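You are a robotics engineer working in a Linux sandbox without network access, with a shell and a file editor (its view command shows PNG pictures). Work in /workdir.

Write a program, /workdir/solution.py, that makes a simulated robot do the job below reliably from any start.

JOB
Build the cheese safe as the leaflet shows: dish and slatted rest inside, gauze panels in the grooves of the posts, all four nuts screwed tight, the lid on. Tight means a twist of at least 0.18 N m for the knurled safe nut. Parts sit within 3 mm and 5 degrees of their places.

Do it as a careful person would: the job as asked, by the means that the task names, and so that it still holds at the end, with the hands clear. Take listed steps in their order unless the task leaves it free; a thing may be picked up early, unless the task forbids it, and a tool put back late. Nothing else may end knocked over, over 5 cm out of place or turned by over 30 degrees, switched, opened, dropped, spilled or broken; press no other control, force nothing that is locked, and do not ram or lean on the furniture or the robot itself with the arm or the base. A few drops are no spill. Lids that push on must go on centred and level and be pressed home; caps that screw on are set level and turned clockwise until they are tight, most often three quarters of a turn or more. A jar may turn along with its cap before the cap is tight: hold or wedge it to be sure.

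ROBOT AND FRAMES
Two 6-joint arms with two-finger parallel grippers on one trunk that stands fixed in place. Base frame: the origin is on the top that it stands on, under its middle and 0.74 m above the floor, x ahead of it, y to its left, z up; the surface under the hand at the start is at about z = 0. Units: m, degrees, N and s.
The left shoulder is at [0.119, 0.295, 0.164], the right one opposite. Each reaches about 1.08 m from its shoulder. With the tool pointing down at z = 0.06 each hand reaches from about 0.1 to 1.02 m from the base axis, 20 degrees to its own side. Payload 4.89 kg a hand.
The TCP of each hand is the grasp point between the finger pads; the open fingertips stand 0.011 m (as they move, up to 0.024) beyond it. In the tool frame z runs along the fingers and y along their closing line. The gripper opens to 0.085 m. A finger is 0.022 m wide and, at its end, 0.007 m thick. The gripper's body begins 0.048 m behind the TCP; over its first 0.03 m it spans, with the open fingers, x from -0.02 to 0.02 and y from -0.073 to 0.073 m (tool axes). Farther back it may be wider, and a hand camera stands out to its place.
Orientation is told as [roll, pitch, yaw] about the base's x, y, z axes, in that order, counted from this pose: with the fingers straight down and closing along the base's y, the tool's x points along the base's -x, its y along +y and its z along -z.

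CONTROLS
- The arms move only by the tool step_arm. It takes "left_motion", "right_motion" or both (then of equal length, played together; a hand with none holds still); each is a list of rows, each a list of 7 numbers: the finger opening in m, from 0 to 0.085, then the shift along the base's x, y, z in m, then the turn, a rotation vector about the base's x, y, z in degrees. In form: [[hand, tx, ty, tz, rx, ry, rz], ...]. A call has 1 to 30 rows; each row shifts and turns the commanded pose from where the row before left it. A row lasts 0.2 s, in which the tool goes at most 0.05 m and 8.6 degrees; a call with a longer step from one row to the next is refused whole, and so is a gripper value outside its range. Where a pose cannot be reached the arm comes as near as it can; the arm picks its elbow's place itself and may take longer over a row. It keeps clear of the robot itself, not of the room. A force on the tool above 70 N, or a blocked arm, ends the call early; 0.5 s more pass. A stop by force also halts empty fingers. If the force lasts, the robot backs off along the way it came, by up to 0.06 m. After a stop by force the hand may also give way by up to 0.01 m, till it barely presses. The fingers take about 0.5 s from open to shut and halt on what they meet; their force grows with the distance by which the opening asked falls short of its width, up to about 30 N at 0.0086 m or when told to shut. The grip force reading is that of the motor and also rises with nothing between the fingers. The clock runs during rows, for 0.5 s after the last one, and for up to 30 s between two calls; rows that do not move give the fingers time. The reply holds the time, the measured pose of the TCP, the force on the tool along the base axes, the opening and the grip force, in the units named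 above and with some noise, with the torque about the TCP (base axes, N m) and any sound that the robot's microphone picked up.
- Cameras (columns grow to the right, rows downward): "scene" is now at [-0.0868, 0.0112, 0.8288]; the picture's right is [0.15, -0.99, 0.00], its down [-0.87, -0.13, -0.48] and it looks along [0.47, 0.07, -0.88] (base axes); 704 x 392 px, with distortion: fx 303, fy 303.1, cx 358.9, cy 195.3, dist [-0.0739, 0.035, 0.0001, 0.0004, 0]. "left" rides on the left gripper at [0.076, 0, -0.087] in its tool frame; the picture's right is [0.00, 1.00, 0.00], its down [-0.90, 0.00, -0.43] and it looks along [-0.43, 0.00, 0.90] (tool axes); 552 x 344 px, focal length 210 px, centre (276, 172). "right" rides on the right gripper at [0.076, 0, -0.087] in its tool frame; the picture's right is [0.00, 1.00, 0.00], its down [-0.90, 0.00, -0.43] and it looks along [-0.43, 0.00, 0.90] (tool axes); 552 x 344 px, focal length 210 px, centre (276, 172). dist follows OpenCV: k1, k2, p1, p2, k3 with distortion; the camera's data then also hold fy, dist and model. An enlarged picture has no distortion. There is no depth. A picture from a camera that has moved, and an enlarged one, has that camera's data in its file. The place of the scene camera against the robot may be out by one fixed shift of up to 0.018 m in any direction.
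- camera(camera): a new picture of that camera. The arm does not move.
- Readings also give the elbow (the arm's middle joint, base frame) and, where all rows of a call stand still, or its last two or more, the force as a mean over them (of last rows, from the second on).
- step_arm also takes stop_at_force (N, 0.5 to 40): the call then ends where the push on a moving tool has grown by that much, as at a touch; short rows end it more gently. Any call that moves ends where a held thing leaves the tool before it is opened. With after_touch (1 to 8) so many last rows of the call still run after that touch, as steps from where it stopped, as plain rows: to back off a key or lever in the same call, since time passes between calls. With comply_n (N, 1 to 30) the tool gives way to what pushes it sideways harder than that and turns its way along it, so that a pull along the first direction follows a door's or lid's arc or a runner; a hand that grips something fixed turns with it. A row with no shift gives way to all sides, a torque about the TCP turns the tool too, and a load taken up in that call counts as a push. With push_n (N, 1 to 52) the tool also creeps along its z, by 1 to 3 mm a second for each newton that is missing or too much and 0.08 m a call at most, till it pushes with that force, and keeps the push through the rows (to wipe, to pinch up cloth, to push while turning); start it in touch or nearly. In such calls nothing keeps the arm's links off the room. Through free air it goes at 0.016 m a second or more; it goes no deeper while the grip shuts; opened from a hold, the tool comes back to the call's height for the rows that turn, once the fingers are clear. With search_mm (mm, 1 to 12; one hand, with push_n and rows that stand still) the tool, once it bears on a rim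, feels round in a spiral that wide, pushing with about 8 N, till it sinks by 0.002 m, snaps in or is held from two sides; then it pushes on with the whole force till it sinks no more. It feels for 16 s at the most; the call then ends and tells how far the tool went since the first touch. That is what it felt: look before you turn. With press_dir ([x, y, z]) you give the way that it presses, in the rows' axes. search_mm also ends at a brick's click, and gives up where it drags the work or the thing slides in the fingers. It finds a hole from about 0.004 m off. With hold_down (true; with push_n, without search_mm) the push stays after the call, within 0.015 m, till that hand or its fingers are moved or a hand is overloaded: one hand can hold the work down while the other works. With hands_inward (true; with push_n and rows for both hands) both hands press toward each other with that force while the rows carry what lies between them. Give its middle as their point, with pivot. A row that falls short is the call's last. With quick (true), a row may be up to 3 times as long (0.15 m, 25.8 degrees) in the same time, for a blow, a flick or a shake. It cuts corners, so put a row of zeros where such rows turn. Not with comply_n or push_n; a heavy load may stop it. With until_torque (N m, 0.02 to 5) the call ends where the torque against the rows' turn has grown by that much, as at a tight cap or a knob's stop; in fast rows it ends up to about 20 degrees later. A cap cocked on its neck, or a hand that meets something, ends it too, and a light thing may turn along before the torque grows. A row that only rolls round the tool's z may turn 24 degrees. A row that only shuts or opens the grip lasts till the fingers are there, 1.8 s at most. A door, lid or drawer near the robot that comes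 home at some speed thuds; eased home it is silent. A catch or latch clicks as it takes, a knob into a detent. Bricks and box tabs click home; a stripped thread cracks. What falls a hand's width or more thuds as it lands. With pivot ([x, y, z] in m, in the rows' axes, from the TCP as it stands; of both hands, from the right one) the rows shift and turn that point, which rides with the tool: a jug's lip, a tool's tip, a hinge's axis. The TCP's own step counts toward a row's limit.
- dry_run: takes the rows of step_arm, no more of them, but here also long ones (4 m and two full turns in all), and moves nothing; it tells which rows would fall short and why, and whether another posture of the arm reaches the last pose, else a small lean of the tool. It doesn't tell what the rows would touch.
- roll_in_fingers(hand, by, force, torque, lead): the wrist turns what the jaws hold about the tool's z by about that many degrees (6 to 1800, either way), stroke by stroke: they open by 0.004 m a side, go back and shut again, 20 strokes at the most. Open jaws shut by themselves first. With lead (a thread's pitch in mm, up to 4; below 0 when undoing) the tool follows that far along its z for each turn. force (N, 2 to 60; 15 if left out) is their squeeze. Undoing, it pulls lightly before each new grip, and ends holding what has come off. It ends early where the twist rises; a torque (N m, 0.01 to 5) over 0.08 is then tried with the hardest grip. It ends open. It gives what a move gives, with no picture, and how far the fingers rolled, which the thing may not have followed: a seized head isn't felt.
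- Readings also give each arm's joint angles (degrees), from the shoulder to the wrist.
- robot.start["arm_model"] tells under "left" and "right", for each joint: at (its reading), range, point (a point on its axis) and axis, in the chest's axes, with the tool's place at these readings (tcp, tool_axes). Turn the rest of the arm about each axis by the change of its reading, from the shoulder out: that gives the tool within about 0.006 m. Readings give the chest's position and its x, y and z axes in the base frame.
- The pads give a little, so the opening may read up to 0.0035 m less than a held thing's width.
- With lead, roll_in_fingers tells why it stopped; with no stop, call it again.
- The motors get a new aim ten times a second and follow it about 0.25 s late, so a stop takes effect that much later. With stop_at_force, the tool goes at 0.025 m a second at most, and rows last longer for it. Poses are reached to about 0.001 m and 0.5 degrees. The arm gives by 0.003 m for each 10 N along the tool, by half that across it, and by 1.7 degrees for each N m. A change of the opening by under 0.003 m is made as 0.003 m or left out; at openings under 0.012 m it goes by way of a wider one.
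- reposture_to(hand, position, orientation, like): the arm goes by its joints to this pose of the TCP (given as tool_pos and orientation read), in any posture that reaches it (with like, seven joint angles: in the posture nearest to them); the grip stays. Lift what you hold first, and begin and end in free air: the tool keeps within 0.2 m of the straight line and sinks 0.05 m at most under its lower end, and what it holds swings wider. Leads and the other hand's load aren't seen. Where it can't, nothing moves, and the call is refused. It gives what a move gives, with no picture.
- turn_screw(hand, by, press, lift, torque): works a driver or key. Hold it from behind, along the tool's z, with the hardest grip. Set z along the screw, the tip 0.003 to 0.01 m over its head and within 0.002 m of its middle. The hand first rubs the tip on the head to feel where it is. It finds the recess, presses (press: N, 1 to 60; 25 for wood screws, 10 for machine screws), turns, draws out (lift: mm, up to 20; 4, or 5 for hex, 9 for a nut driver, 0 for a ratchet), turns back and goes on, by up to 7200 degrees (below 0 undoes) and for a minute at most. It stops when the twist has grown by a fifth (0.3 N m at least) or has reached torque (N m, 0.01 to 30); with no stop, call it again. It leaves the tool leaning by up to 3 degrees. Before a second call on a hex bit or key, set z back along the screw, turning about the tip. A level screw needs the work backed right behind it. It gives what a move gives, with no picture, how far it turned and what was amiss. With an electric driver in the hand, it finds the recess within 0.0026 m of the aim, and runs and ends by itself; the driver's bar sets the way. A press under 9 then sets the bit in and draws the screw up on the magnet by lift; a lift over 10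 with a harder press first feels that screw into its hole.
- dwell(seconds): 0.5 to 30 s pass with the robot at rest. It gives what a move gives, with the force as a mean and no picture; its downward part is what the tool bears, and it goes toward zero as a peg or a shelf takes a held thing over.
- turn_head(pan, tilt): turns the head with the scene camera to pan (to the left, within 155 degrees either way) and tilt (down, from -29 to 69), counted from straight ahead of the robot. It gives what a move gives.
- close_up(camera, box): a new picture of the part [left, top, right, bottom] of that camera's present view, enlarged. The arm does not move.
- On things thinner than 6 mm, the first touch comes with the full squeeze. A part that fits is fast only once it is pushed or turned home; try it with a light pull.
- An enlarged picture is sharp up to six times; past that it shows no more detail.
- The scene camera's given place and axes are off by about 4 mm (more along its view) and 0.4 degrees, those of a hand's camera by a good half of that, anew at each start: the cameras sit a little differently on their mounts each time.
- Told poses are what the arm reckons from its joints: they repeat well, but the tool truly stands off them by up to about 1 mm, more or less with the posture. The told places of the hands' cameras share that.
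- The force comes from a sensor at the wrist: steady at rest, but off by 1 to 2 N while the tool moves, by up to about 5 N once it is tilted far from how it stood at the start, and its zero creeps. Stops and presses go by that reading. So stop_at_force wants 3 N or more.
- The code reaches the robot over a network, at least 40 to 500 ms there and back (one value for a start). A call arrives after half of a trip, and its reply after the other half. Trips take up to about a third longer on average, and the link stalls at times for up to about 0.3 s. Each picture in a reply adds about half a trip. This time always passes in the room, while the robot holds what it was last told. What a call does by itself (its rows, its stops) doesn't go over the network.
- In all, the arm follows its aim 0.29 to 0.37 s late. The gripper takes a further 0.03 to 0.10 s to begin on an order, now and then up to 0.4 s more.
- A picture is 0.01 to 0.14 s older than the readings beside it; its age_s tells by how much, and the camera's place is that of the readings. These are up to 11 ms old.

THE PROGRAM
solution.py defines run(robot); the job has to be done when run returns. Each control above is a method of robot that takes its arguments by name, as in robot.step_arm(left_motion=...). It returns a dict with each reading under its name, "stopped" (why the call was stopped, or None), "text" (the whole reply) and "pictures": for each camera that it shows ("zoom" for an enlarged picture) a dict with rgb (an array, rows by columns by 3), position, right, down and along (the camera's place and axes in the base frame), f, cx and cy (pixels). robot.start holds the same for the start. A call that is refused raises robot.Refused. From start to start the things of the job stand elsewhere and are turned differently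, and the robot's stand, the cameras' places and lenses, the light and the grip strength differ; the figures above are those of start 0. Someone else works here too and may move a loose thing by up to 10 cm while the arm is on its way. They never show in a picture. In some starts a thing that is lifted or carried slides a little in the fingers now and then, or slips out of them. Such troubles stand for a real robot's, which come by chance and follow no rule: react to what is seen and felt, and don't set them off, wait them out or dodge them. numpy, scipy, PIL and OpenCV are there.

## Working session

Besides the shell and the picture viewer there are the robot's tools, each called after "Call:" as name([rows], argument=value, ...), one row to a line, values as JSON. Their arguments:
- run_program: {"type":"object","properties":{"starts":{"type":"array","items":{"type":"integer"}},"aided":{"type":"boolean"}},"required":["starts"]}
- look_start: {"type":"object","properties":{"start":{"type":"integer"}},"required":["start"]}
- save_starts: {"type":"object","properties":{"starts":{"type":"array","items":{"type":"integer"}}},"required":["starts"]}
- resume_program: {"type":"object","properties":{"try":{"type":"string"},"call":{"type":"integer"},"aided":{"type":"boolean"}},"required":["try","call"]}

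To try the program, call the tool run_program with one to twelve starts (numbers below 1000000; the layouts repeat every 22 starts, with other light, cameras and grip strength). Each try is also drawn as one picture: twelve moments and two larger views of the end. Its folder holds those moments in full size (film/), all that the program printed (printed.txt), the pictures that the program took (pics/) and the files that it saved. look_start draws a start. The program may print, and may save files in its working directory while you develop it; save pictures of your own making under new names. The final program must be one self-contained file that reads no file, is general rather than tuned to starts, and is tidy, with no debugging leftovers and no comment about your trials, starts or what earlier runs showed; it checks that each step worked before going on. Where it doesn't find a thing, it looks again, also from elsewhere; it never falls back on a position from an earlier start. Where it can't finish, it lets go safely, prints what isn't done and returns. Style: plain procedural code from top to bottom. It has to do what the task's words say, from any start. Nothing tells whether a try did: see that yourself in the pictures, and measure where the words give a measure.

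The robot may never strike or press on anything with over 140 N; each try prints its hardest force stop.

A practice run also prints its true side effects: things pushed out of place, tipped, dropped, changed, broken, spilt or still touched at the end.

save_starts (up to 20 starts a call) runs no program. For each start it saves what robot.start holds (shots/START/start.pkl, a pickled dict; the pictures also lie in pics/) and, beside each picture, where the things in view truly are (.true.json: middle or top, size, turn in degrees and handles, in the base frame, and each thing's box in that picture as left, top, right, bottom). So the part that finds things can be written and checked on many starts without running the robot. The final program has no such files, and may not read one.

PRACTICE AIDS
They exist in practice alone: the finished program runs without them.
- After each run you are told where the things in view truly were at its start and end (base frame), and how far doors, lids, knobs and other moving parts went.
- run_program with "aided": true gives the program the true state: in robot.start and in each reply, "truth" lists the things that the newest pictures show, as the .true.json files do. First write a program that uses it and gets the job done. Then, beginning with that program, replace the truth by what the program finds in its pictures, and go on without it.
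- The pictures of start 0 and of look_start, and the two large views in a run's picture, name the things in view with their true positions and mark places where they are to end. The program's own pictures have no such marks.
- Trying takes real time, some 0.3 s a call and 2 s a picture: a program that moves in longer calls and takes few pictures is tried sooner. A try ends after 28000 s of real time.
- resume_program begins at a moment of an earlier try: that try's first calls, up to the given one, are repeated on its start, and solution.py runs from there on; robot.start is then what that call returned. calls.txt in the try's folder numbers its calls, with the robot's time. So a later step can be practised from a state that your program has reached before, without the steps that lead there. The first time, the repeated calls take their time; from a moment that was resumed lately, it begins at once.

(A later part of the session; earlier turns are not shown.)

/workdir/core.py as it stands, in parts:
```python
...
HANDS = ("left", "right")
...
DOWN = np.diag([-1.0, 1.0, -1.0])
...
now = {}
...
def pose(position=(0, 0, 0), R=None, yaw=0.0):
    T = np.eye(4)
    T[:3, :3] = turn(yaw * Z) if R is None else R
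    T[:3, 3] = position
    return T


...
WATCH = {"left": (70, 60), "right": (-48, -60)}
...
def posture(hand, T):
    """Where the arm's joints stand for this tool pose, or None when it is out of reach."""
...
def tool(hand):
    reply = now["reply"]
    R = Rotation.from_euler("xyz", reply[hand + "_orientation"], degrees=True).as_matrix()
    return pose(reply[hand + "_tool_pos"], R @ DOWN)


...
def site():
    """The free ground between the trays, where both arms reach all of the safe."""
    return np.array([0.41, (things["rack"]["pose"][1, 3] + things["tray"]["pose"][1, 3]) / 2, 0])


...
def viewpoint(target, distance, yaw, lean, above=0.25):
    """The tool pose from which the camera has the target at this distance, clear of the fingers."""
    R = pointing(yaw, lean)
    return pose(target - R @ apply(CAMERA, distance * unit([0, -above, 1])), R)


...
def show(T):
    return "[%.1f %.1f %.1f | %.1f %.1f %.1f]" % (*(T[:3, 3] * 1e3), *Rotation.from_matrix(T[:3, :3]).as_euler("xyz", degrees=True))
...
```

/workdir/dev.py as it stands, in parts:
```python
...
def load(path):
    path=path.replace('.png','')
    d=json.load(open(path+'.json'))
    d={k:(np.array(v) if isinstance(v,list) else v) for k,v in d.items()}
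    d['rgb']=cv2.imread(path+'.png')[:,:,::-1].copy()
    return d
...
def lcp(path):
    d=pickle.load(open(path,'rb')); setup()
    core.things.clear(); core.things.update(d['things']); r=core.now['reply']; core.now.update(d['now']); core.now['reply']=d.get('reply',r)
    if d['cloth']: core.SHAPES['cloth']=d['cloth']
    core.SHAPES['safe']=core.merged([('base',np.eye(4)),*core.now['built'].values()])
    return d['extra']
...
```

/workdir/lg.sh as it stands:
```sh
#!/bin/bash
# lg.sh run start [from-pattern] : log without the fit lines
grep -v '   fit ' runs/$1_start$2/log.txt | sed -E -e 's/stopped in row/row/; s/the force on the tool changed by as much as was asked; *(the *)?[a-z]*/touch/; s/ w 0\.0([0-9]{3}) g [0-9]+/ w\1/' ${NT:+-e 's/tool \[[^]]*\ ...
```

View /workdir/runs/027_start202/film.png

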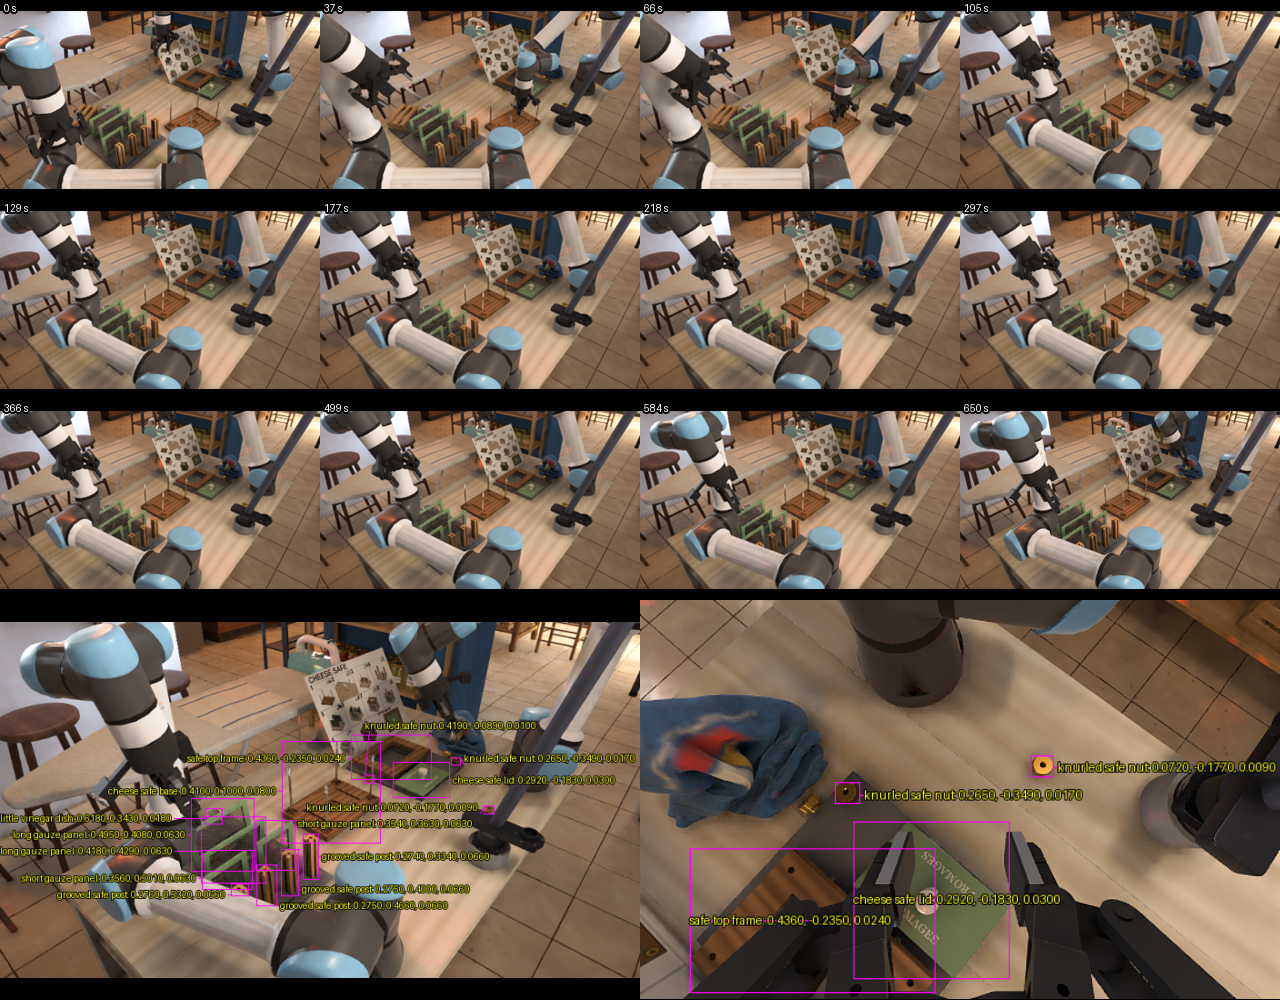

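```bash
cd /workdir && cat > t15.py <<'E'
from dev import *
from core import *
import core,glob,sys
for s in (202,203,208,209,215):
    fs=sorted(glob.glob(f'runs/027_start{s}/cp_*.pkl'),key=lambda f:int(f.split('_')[-1][:-4]))
    for f in fs[:2]:
        lcp(f); r=now['reply']
        for h in HANDS:
            p=posture(h,tool(h))
            print(s,f[-10:],h,show(tool(h)@pose(R=DOWN)),'elbow',r[h+'_elbow'],'model',None if p is None else (np.round(p['elbow'],3).tolist(),'reach %.3f'%np.linalg.norm(p['heel']-p['shoulder']),'pan %.0f'%p['pan']),r[h+'_joint angles'])
    for h in HANDS:
      for yaw in WATCH[h]:
        T=viewpoint(site()+0.15*Z,0.44,yaw,52); p=posture(h,T)
        print('   ',h,yaw,np.round(site(),2),p and (np.round(p['elbow'],3).tolist(),'reach %.3f'%np.linalg.norm(p['heel']-p['shoulder'])))
E
python3 t15.py 2>&1 | cut -c1-250
```

```text
202 p_2069.pkl left [330.8 578.0 309.0 | 0.1 -12.1 -100.2] elbow [0.4699, 0.53, 0.145] model ([-0.026, 0.275, 0.554], 'reach 0.479', 'pan 59') [165.9, -92.6, 0.0, 93.0, 5.4, 101.1, 65.2]
202 p_2069.pkl right [227.3 -189.7 221.0 | -0.2 33.9 39.9] elbow [-0.0002, -0.4481, 0.584] model ([0.004, -0.454, 0.584], 'reach 0.462', 'pan 31') [30.9, -8.9, 0.0, 114.7, 72.3, 95.2, -7.5]
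    left 70 [0.41 0.1  0.  ] ([0.09, 0.436, 0.588], 'reach 0.616')
    left 60 [0.41 0.1  0.  ] ([0.157, 0.457, 0.576], 'reach 0.667')
    right -48 [0.41 0.1  0.  ] ([0.257, -0.405, 0.54], 'reach 0.733')
    right -60 [0.41 0.1  0.  ] ([0.16, -0.421, 0.577], 'reach 0.655')
203 /cp_51.pkl left [407.3 42.1 198.3 | -0.2 0.5 0.4] elbow [0.0839, 0.3968, 0.588] model ([0.088, 0.403, 0.588], 'reach 0.502', 'pan -32') [32.1, 4.4, 0.0, 107.5, 111.7, 89.6, 32.5]
203 /cp_51.pkl right [585.9 -196.7 370.6 | -0.1 51.5 -48.0] elbow [0.2408, -0.427, 0.5491] model ([0.24, -0.434, 0.549], 'reach 0.724', 'pan -5') [-4.5, 25.2, 0.0, 58.9, 41.6, 57.5, 30.5]
203 /cp_77.pkl left [500.9 246.2 371.5 | 0.3 51.8 70.1] elbow [0.0782, 0.4181, 0.589] model ([0.076, 0.425, 0.589], 'reach 0.599', 'pan 16') [-15.9, 2.2, 0.0, 88.9, 54.2, 50.6, 40.5]
203 /cp_77.pkl right [348.8 -96.2 200.5 | 0.0 0.1 30.6] elbow [0.0121, -0.44, 0.5862] model ([0.015, -0.446, 0.586], 'reach 0.440', 'pan 30') [30.3, -7.0, 0.0, 118.4, 111.3, 90.0, -0.3]
    left 70 [ 0.41 -0.    0.  ] ([0.075, 0.424, 0.589], 'reach 0.598')
    left 60 [ 0.41 -0.    0.  ] ([0.152, 0.437, 0.579], 'reach 0.656')
    right -48 [ 0.41 -0.    0.  ] ([0.242, -0.435, 0.548], 'reach 0.725')
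    right -60 [ 0.41 -0.    0.  ] ([0.152, -0.438, 0.579], 'reach 0.656')
208 /cp_49.pkl left [409.7 195.9 193.4 | 0.1 -0.2 -0.2] elbow [-0.0102, 0.4298, 0.5831] model ([-0.008, 0.437, 0.583], 'reach 0.421', 'pan -14') [13.9, -9.5, 0.0, 121.7, 112.4, 90.1, 13.7]
208 /cp_49.pkl right [586.3 -43.0 371.6 | -0.1 51.6 -48.0] elbow [0.2671, -0.381, 0.5331] model ([0.268, -0.388, 0.533], 'reach 0.742', 'pan 9') [8.8, 29.7, 0.0, 53.6, 48.6, 49.1, 43.4]
208 /cp_76.pkl left [499.8 400.2 370.9 | -0.5 52.0 69.3] elbow [0.106, 0.441, 0.5859] model ([0.103, 0.447, 0.586], 'reach 0.629', 'pan 32') [-32.1, 6.8, 0.0, 82.5, 43.9, 61.1, 25.1]
208 /cp_76.pkl right [351.2 61.0 200.8 | 0.2 14.5 49.6] elbow [0.1489, -0.3201, 0.5682] model ([0.154, -0.325, 0.567], 'reach 0.605', 'pan 45') [45.4, 18.3, 0.0, 87.6, 91.4, 90.8, -4.1]
    left 70 [0.41 0.15 0.  ] ([0.103, 0.447, 0.586], 'reach 0.630')
    left 60 [0.41 0.15 0.  ] ([0.164, 0.469, 0.573], 'reach 0.677')
    right -48 [0.41 0.15 0.  ] ([0.268, -0.389, 0.533], 'reach 0.741')
    right -60 [0.41 0.15 0.  ] ([0.169, -0.412, 0.575], 'reach 0.658')
209 /cp_52.pkl left [410.2 89.7 199.4 | -0.1 0.0 -0.1] elbow [0.0561, 0.4138, 0.5891] model ([0.059, 0.42, 0.589], 'reach 0.476', 'pan -27') [27.1, -0.1, 0.0, 112.3, 112.2, 89.9, 27.1]
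209 /cp_52.pkl right [587.2 -147.9 370.2 | -0.2 52.2 -48.1] elbow [0.249, -0.4142, 0.545] model ([0.25, -0.421, 0.544], 'reach 0.729', 'pan -0') [-0.3, 26.5, 0.0, 57.7, 43.2, 54.4, 33.9]
209 /cp_79.pkl left [500.1 296.6 370.9 | 0.4 52.0 70.2] elbow [0.0841, 0.422, 0.5878] model ([0.082, 0.428, 0.588], 'reach 0.607', 'pan 22') [-21.5, 3.2, 0.0, 87.4, 50.0, 54.0, 34.9]
209 /cp_79.pkl right [351.5 146.9 200.7 | 0.3 14.8 49.9] elbow [0.1841, -0.259, 0.5371] model ([0.189, -0.263, 0.537], 'reach 0.672', 'pan 50') [50.5, 28.6, 0.0, 72.7, 86.5, 89.5, 0.6]
    left 70 [0.41 0.05 0.  ] ([0.081, 0.428, 0.588], 'reach 0.606')
    left 60 [0.41 0.05 0.  ] ([0.153, 0.446, 0.578], 'reach 0.660')
    right -48 [0.41 0.05 0.  ] ([0.248, -0.421, 0.545], 'reach 0.728')
    right -60 [0.41 0.05 0.  ] ([0.154, -0.43, 0.578], 'reach 0.654')
215 /cp_51.pkl left [409.3 39.6 195.9 | -0.2 -0.2 0.5] elbow [0.0859, 0.395, 0.588] model ([0.09, 0.401, 0.588], 'reach 0.501', 'pan -32') [32.4, 4.8, 0.0, 107.7, 112.7, 90.0, 32.9]
215 /cp_51.pkl right [586.1 -197.0 370.4 | 0.1 51.8 -47.9] elbow [0.241, -0.4281, 0.5489] model ([0.241, -0.435, 0.548], 'reach 0.724', 'pan -5') [-4.6, 25.2, 0.0, 59.1, 41.6, 57.3, 30.3]
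215 /cp_77.pkl left [500.2 246.0 370.6 | 0.5 52.2 70.6] elbow [0.0771, 0.4179, 0.5891] model ([0.076, 0.424, 0.589], 'reach 0.598', 'pan 16') [-16.0, 2.2, 0.0, 89.2, 54.2, 50.3, 40.5]
215 /cp_77.pkl right [358.3 -92.3 202.3 | -0.1 28.0 30.6] elbow [0.121, -0.3759, 0.5821] model ([0.125, -0.382, 0.582], 'reach 0.555', 'pan 30') [30.2, 10.1, 0.0, 97.6, 79.7, 90.3, -0.3]
    left 70 [ 0.41 -0.    0.  ] ([0.075, 0.424, 0.589], 'reach 0.598')
    left 60 [ 0.41 -0.    0.  ] ([0.152, 0.437, 0.579], 'reach 0.656')
    right -48 [ 0.41 -0.    0.  ] ([0.242, -0.435, 0.548], 'reach 0.725')
    right -60 [ 0.41 -0.    0.  ] ([0.152, -0.438, 0.579], 'reach 0.656')
```

Call:
save_starts(starts=[202,215])

```text
shots/202: start.pkl, pics/000_scene.true.json, pics/000_right.true.json, pics/000_left.true.json
shots/215: start.pkl, pics/000_scene.true.json, pics/000_right.true.json, pics/000_left.true.json
```

```bash
cd /workdir && python3 - <<'E'
import pickle,glob
for s in sorted(int(d.split('/')[1]) for d in glob.glob('shots/*')):
    r=pickle.load(open(f'shots/{s}/start.pkl','rb'))
    if s>100 or s<4 or abs(r['left_joint angles'][1])>30 or abs(r['right_joint angles'][1])>30: print(s,r['left_joint angles'],r['left_tool_pos'],r['left_elbow'],r['right_joint angles'],r['right_tool_pos'])
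E
sed -n 1,22p runs/027_start202/calls.txt | tr '\n' ';'; ls runs/027_start202/film runs/027_start202/pics 2>&1 | head -30
```

```text
0 [-25.2, -7.2, 0.0, 105.9, 98.6, 90.0, -25.2] [0.5093, 0.4833, 0.2837] [0.015, 0.3911, 0.586] [30.3, 9.6, 0.0, 89.6, 99.2, 90.0, 30.3] [0.4739, -0.0229, 0.2782]
1 [-10.4, 2.8, 0.0, 88.0, 90.8, 90.1, -10.4] [0.5883, 0.3807, 0.3413] [0.0811, 0.417, 0.589] [18.5, 9.4, 0.0, 82.5, 91.8, 90.0, 18.6] [0.5486, -0.1146, 0.3283]
2 [0.4, 14.6, 0.0, 84.4, 99.0, 90.0, 0.4] [0.6535, 0.282, 0.272] [0.1671, 0.412, 0.5749] [0.4, 14.6, 0.0, 84.5, 99.1, 90.0, 0.4] [0.6533, -0.2822, 0.2716]
3 [-19.1, -5.1, 0.0, 105.0, 99.9, 90.0, -19.1] [0.5274, 0.4404, 0.2782] [0.026, 0.401, 0.5871] [21.3, 19.6, 0.0, 79.0, 98.6, 90.0, 21.4] [0.5983, -0.066, 0.2636]
4 [3.1, -39.1, 0.0, 125.3, 86.2, 90.0, 3.1] [0.2754, 0.274, 0.2778] [-0.2079, 0.4279, 0.4942] [27.4, 20.3, 0.0, 79.4, 99.7, 90.0, 27.4] [0.5606, -0.0089, 0.2545]
10 [-0.2, -43.0, 0.0, 130.4, 87.4, 90.0, -0.1] [0.2621, 0.2867, 0.2503] [-0.23, 0.412, 0.4749] [31.6, 11.4, 0.0, 88.2, 99.6, 90.0, 31.6] [0.4753, -0.0066, 0.2732]
18 [4.7, -36.1, 0.0, 115.3, 79.1, 89.9, 4.8] [0.2823, 0.267, 0.3388] [-0.1901, 0.434, 0.507] [40.5, 7.1, 0.0, 85.3, 92.5, 90.0, 40.3] [0.3867, 0.0356, 0.3266]
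32 [-6.0, -46.0, 0.0, 119.0, 72.9, 90.0, -5.8] [0.242, 0.3047, 0.332] [-0.2429, 0.3809, 0.4588] [38.9, 5.1, 0.0, 84.1, 89.2, 90.0, 38.9] [0.3883, 0.0172, 0.3509]
35 [-35.1, -35.8, 0.0, 122.7, 86.9, 90.0, -35.0] [0.336, 0.4501, 0.2883] [-0.14, 0.2708, 0.5092] [35.8, 16.6, 0.0, 84.9, 101.5, 90.0, 35.8] [0.4729, 0.0427, 0.2513]
202 [140.4, -92.7, 0.0, 91.7, -1.2, 90.0, 140.3] [0.2302, 0.735, 0.2938] [0.3821, 0.6959, 0.1441] [37.1, 17.3, 0.0, 78.9, 96.2, 90.0, 37.1] [0.4709, 0.0583, 0.2852]
215 [4.7, 10.7, 0.0, 80.8, 91.5, 89.9, 4.8] [0.6177, 0.239, 0.3296] [0.1379, 0.4071, 0.5818] [7.4, -2.4, 0.0, 95.6, 93.4, 90.0, 7.4] [0.5132, -0.2262, 0.3248]
1 1.5 s step_arm;2 2.9 s step_arm;3 5.4 s step_arm;4 5.5 s camera;5 6.4 s close_up;6 7.3 s close_up;7 8.3 s close_up;8 11.0 s step_arm;9 11.0 s camera;10 12.6 s close_up;11 14.0 s close_up;12 15.1 s close_up;13 15.3 s close_up;14 15.5 s close_up;15 18.7 s step_arm;16 18.8 s close_up;17 26.0 s step_arm;18 27.2 s step_arm;19 27.3 s close_up;20 31.9 s step_arm;21 32.0 s close_up;22 33.8 s step_arm;runs/027_start202/film:
00_0s.png
01_37s.png
02_66s.png
03_105s.png
04_129s.png
05_177s.png
06_218s.png
07_297s.png
08_366s.png
09_499s.png
10_584s.png
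11_650s.png

runs/027_start202/pics:
000_left.json
000_left.png
000_right.json
000_right.png
000_scene.json
000_scene.png
005_right.json
005_right.png
006_zoom.json
006_zoom.png
007_zoom.json
007_zoom.png
008_zoom.json
008_zoom.png
011_left.json
```

```bash
cd /workdir && W=330 ./lg.sh 027 215 | head -22; grep -n 'fit safe' runs/027_start215/log.txt | head -14 | cut -c1-140; sed -n 24,40p runs/027_start215/calls.txt | tr '\n' ';'; ls runs/027_start215/film
```

```text
  45.7 STOP row 24 (right hand): touch [149.5 -55.3 45.2 | -0.3 -0.1 89.2] F [0.1, 0.1, 0.7] T [-0.01, 0.02, 0.02] w000 
  47.8 mount right [-0.8 -1.9 2.7 | -0.1 0.0 0.0] 3 touch error -2.8 [192.0 -56.4 1.1 | -0.0 0.1 179.1]
  47.8 refit frame [386.9 -336.5 19.3 | -0.3 0.2 89.9] 0.88
  47.8 refit lid [243.3 -284.2 8.6 | 0.3 0.5 89.9] 0.77
  47.8 drag room 0.01616016697519483
  68.5 STOP HARD row 17 (right hand): the force on the tool passed its limit at 70 N (the readings are from after the stop); the commanded pose is now the measured one tool [150.8 -55.7 36.8 | -0.0 -0.4 89.2] F [0.5, -0.3, 0.2] T [0.05, 0.07, 0.0] w476 
  68.5 in slot [41.1 -0.1 35.6 | 179.9 0.3 90.1] tool [150.8 -55.7 36.8 | -0.0 -0.4 89.2] F [0.5, -0.3, 0.2] T [0.05, 0.07, 0.0] w476
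 124.5 STOP row 22 (left hand): touch [409.3 38.5 45.1 | -0.1 -0.1 0.5] F [-0.6, -0.4, 0.7] T [0.05, -0.1, 0.0] w000 
 126.6 mount left [-0.4 -0.4 -0.1 | 0.0 0.0 0.0] 3 touch error -0.4 [409.9 -3.1 1.0 | -0.0 0.1 90.6]
 126.6 refit rack [331.3 333.9 0.2 | 0.1 -0.1 0.2] 0.65
 126.6 refit rest [594.1 423.1 1.9 | -0.8 2.8 77.7] 0.56
 126.6 CHECKPOINT ready call 51 wall 427 cpu 20
 126.6 known [('nut 0', '[271.8 -402.9 0.0 | 0.0 0.0 0.0]'), ('nut 1', '[261.6 -452.7 0.0 | 0.0 0.0 0.0]'), ('nut 2', '[214.9 -455.4 0.0 | 0.0 0.0 0.0]'), ('nut 3', '[92.5 -299.1 0.0 | 0.0 0.0 0.0]')]
 137.8 option [215.1 -450.1 8.4 | 0.7 -0.6 -177.0] 0.67 gap 0.2
 137.8 option [214.7 -450.4 29.8 | 176.6 3.3 -177.0] 0.41 gap 4.3
 137.8 inspected nut 2 2 [215.3 -449.9 8.4 | 0.0 0.0 52.6] 0.69 hunt 0.62
 137.8 kept k_001_nut2.pkl
 137.8 plan nut 2 cost 1.55 [1.6 -9.3 28.2 | -0.0 28.0 -80.0]
 152.4 at grasp nut 2 True [-0.4 -0.5 -0.3 | 0.3 0.1 -0.1] tool [223.9 -455.2 36.8 | -0.2 28.1 -27.2] F [0.7, -0.9, 0.2] T [0.12, 0.08, -0.06] w385
 153.5 closed tool [223.8 -455.3 36.8 | -0.2 28.1 -27.2] F [0.6, -0.8, 0.2] T [0.12, 0.12, -0.04] w252
 159.8 side view [0.6 -0.3 -0.2 | 0.0 -0.1 0.1] 0.79
 159.8 held nut 2 [1.5 -0.9 0.2 | 0.1 0.0 -0.0] 0.67 wide [1.7 -0.9 0.1 | 0.1 -0.3 -0.0] 0.66 
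1:   4.8    fit safe [192.8 -56.1 0.5 | -0.0 -0.1 179.2] share 0.69 0.77 0.62 376 colour 1.00 zoom 1.0
2:   4.8    fit safe [192.6 -58.2 0.6 | -0.1 -0.0 178.5] share 0.50 0.66 0.39 375 colour 0.95 zoom 1.0
3:   4.8    fit safe [192.7 -55.6 0.3 | 0.0 -0.1 179.2] share 0.67 0.75 0.60 376 colour 1.00 zoom 1.0
4:   4.8    fit safe [192.8 -56.6 1.7 | -0.1 -0.1 179.2] share 0.79 0.82 0.76 378 colour 0.97 zoom 2.5
25:  22.4    fit safe [192.8 -56.4 3.2 | -0.0 -0.1 179.1] share 0.78 0.83 0.73 411 colour 0.99 zoom 1.3
26:  31.1    fit safe [191.8 -56.8 3.5 | -0.0 0.0 179.1] share 0.76 0.84 0.68 412 colour 1.00 zoom 1.2
27:  35.9    fit safe [191.5 -56.0 3.9 | -0.0 0.1 179.2] share 0.81 0.87 0.76 411 colour 1.00 zoom 1.2
28:  35.9    fit safe [192.0 -56.4 3.9 | -0.0 0.1 179.1] share 0.80 0.86 0.74 1233 colour 1.00 zoom 1.2
34:  56.2    fit safe [192.0 -56.4 1.3 | -0.1 0.1 179.1] share 0.84 0.88 0.80 378 colour 1.00 zoom 1.2
37:  90.1    fit safe [409.9 -3.2 1.5 | 0.2 0.1 90.2] share 0.76 0.83 0.70 378 colour 0.99 zoom 1.2
38: 101.8    fit safe [409.3 -3.3 1.2 | 0.1 0.1 90.7] share 0.79 0.86 0.73 411 colour 0.99 zoom 1.3
39: 110.3    fit safe [409.6 -2.6 1.1 | 0.1 0.1 90.6] share 0.73 0.82 0.65 414 colour 0.99 zoom 1.3
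40: 115.0    fit safe [410.6 -3.2 1.3 | 0.0 0.1 90.7] share 0.78 0.85 0.71 411 colour 0.99 zoom 1.2
41: 115.0    fit safe [409.9 -3.1 1.4 | -0.0 0.1 90.6] share 0.78 0.83 0.72 1235 colour 1.00 zoom 1.2
24 45.7 s step_arm;25 47.8 s step_arm;26 54.9 s step_arm;27 56.2 s step_arm;28 56.3 s close_up;29 57.4 s step_arm;30 64.0 s step_arm;31 68.5 s step_arm;32 69.8 s step_arm;33 71.6 s step_arm;34 85.6 s step_arm;35 87.2 s step_arm;36 90.1 s step_arm;37 90.2 s close_up;38 90.5 s dry_run;39 93.6 s step_arm;40 100.7 s step_arm;00_0s.png
01_30s.png
02_86s.png
03_115s.png
04_152s.png
05_195s.png
06_275s.png
07_349s.png
08_438s.png
09_543s.png
10_750s.png
11_852s.png
```

View /workdir/runs/027_start215/film.png

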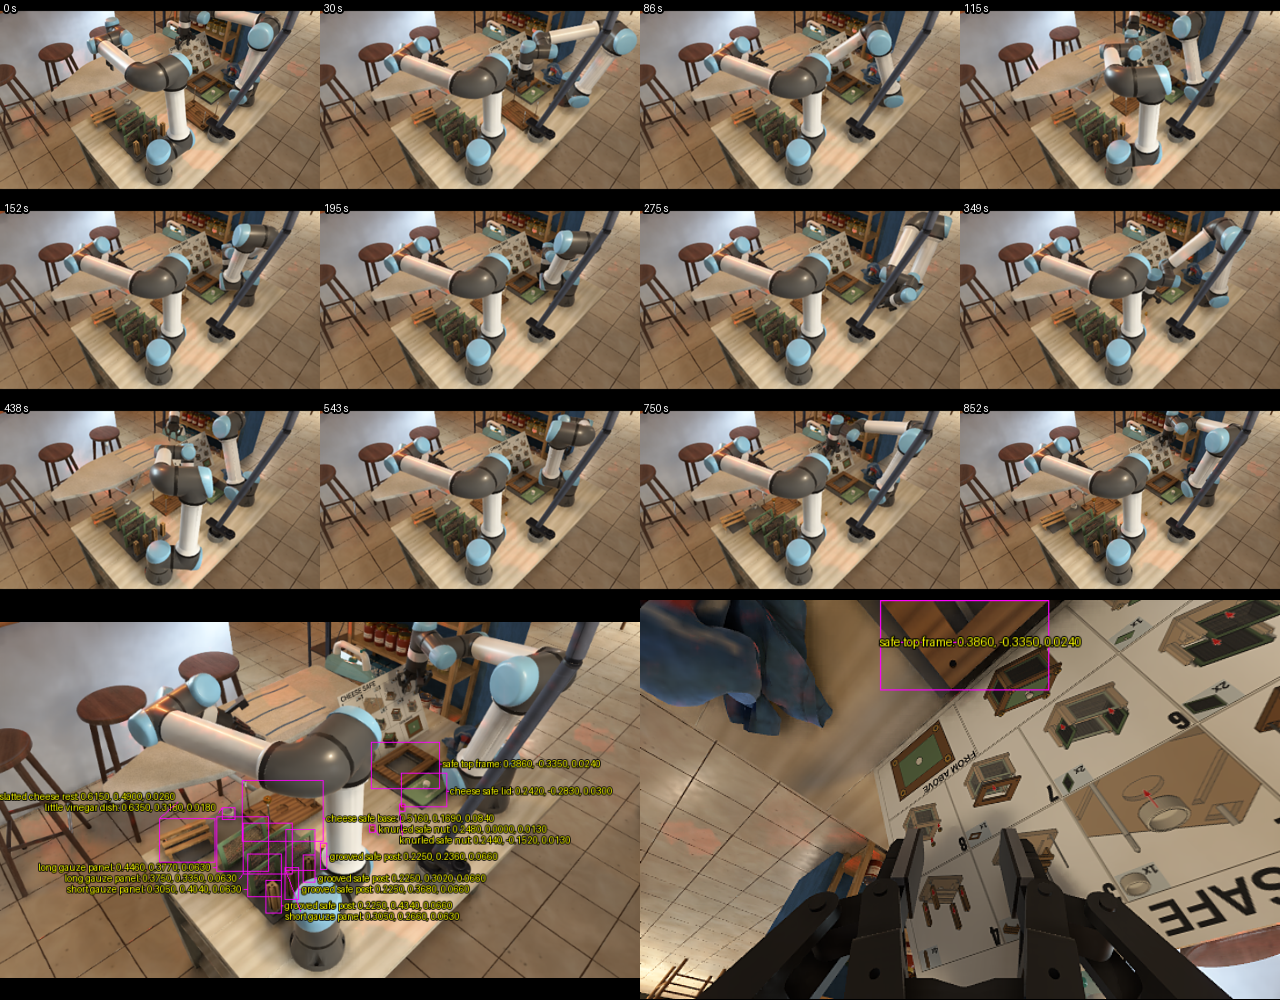

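```bash
cd /workdir && ls && wc -l src/*.py && cat build.sh && cat lg.sh
```

```text
__pycache__
build.sh
core.py
core0.py
dev.py
ed.py
exp
lg.sh
lib0.py
mont.py
nuts_tab.py
pics
reach_nuts.py
runs
shots
solution.py
src
src_018
src_022
src_026
start0
t1.py
t10.py
t11.py
t12.py
t13.py
t14.py
t15.py
t2.py
t3.py
t4.py
t5.py
t6.py
t7.py
t8.py
t9.py
t_col.py
tab.py
v
why.py
   96 src/a_head.py
  173 src/b_shapes.py
  324 src/c_arm.py
  442 src/d_see.py
  252 src/e_find.py
  362 src/f_hand.py
  214 src/g_steps.py
   30 src/z_run.py
 1893 total
#!/bin/bash
# usage: build.sh [experiment file]; with CP=path/to/cp.pkl the state is embedded as BLOB. Without arguments: final file.
cat src/[a-y]_*.py > core0.py
cat core0.py exp/devlog.py | sed 's/^LOG = open("log.txt", "w")/import sys; LOG = sys.stdout/' > core.py
if [ -n "$1" ]; then
  cat core0.py exp/devlog.py "$@" > solution.py
  if [ -n "$CP" ]; then python3 -c "
import sys,base64,zlib
print('BLOB = %r' % base64.b64encode(zlib.compress(open('$CP','rb').read())))" >> solution.py; fi
else cat core0.py src/z_run.py | grep -v -E '^\s*(log|checkpoint)\(|# dev$' > solution.py; fi
python3 -m py_compile solution.py
#!/bin/bash
# lg.sh run start [from-pattern] : log without the fit lines
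grep -v '   fit ' runs/$1_start$2/log.txt | sed -E -e 's/stopped in row/row/; s/the force on the tool changed by as much as was asked; *(the *)?[a-z]*/touch/; s/ w 0\.0([0-9]{3}) g [0-9]+/ w\1/' ${NT:+-e 's/tool \[[^]]*\] //'} | awk -v p="$3" 'p==""||f||$0~p{f=1;print}' | grep -v -E '^  +[A-Za-z^~]|^Trace|^$' | cut -c1-${W:-200}
```

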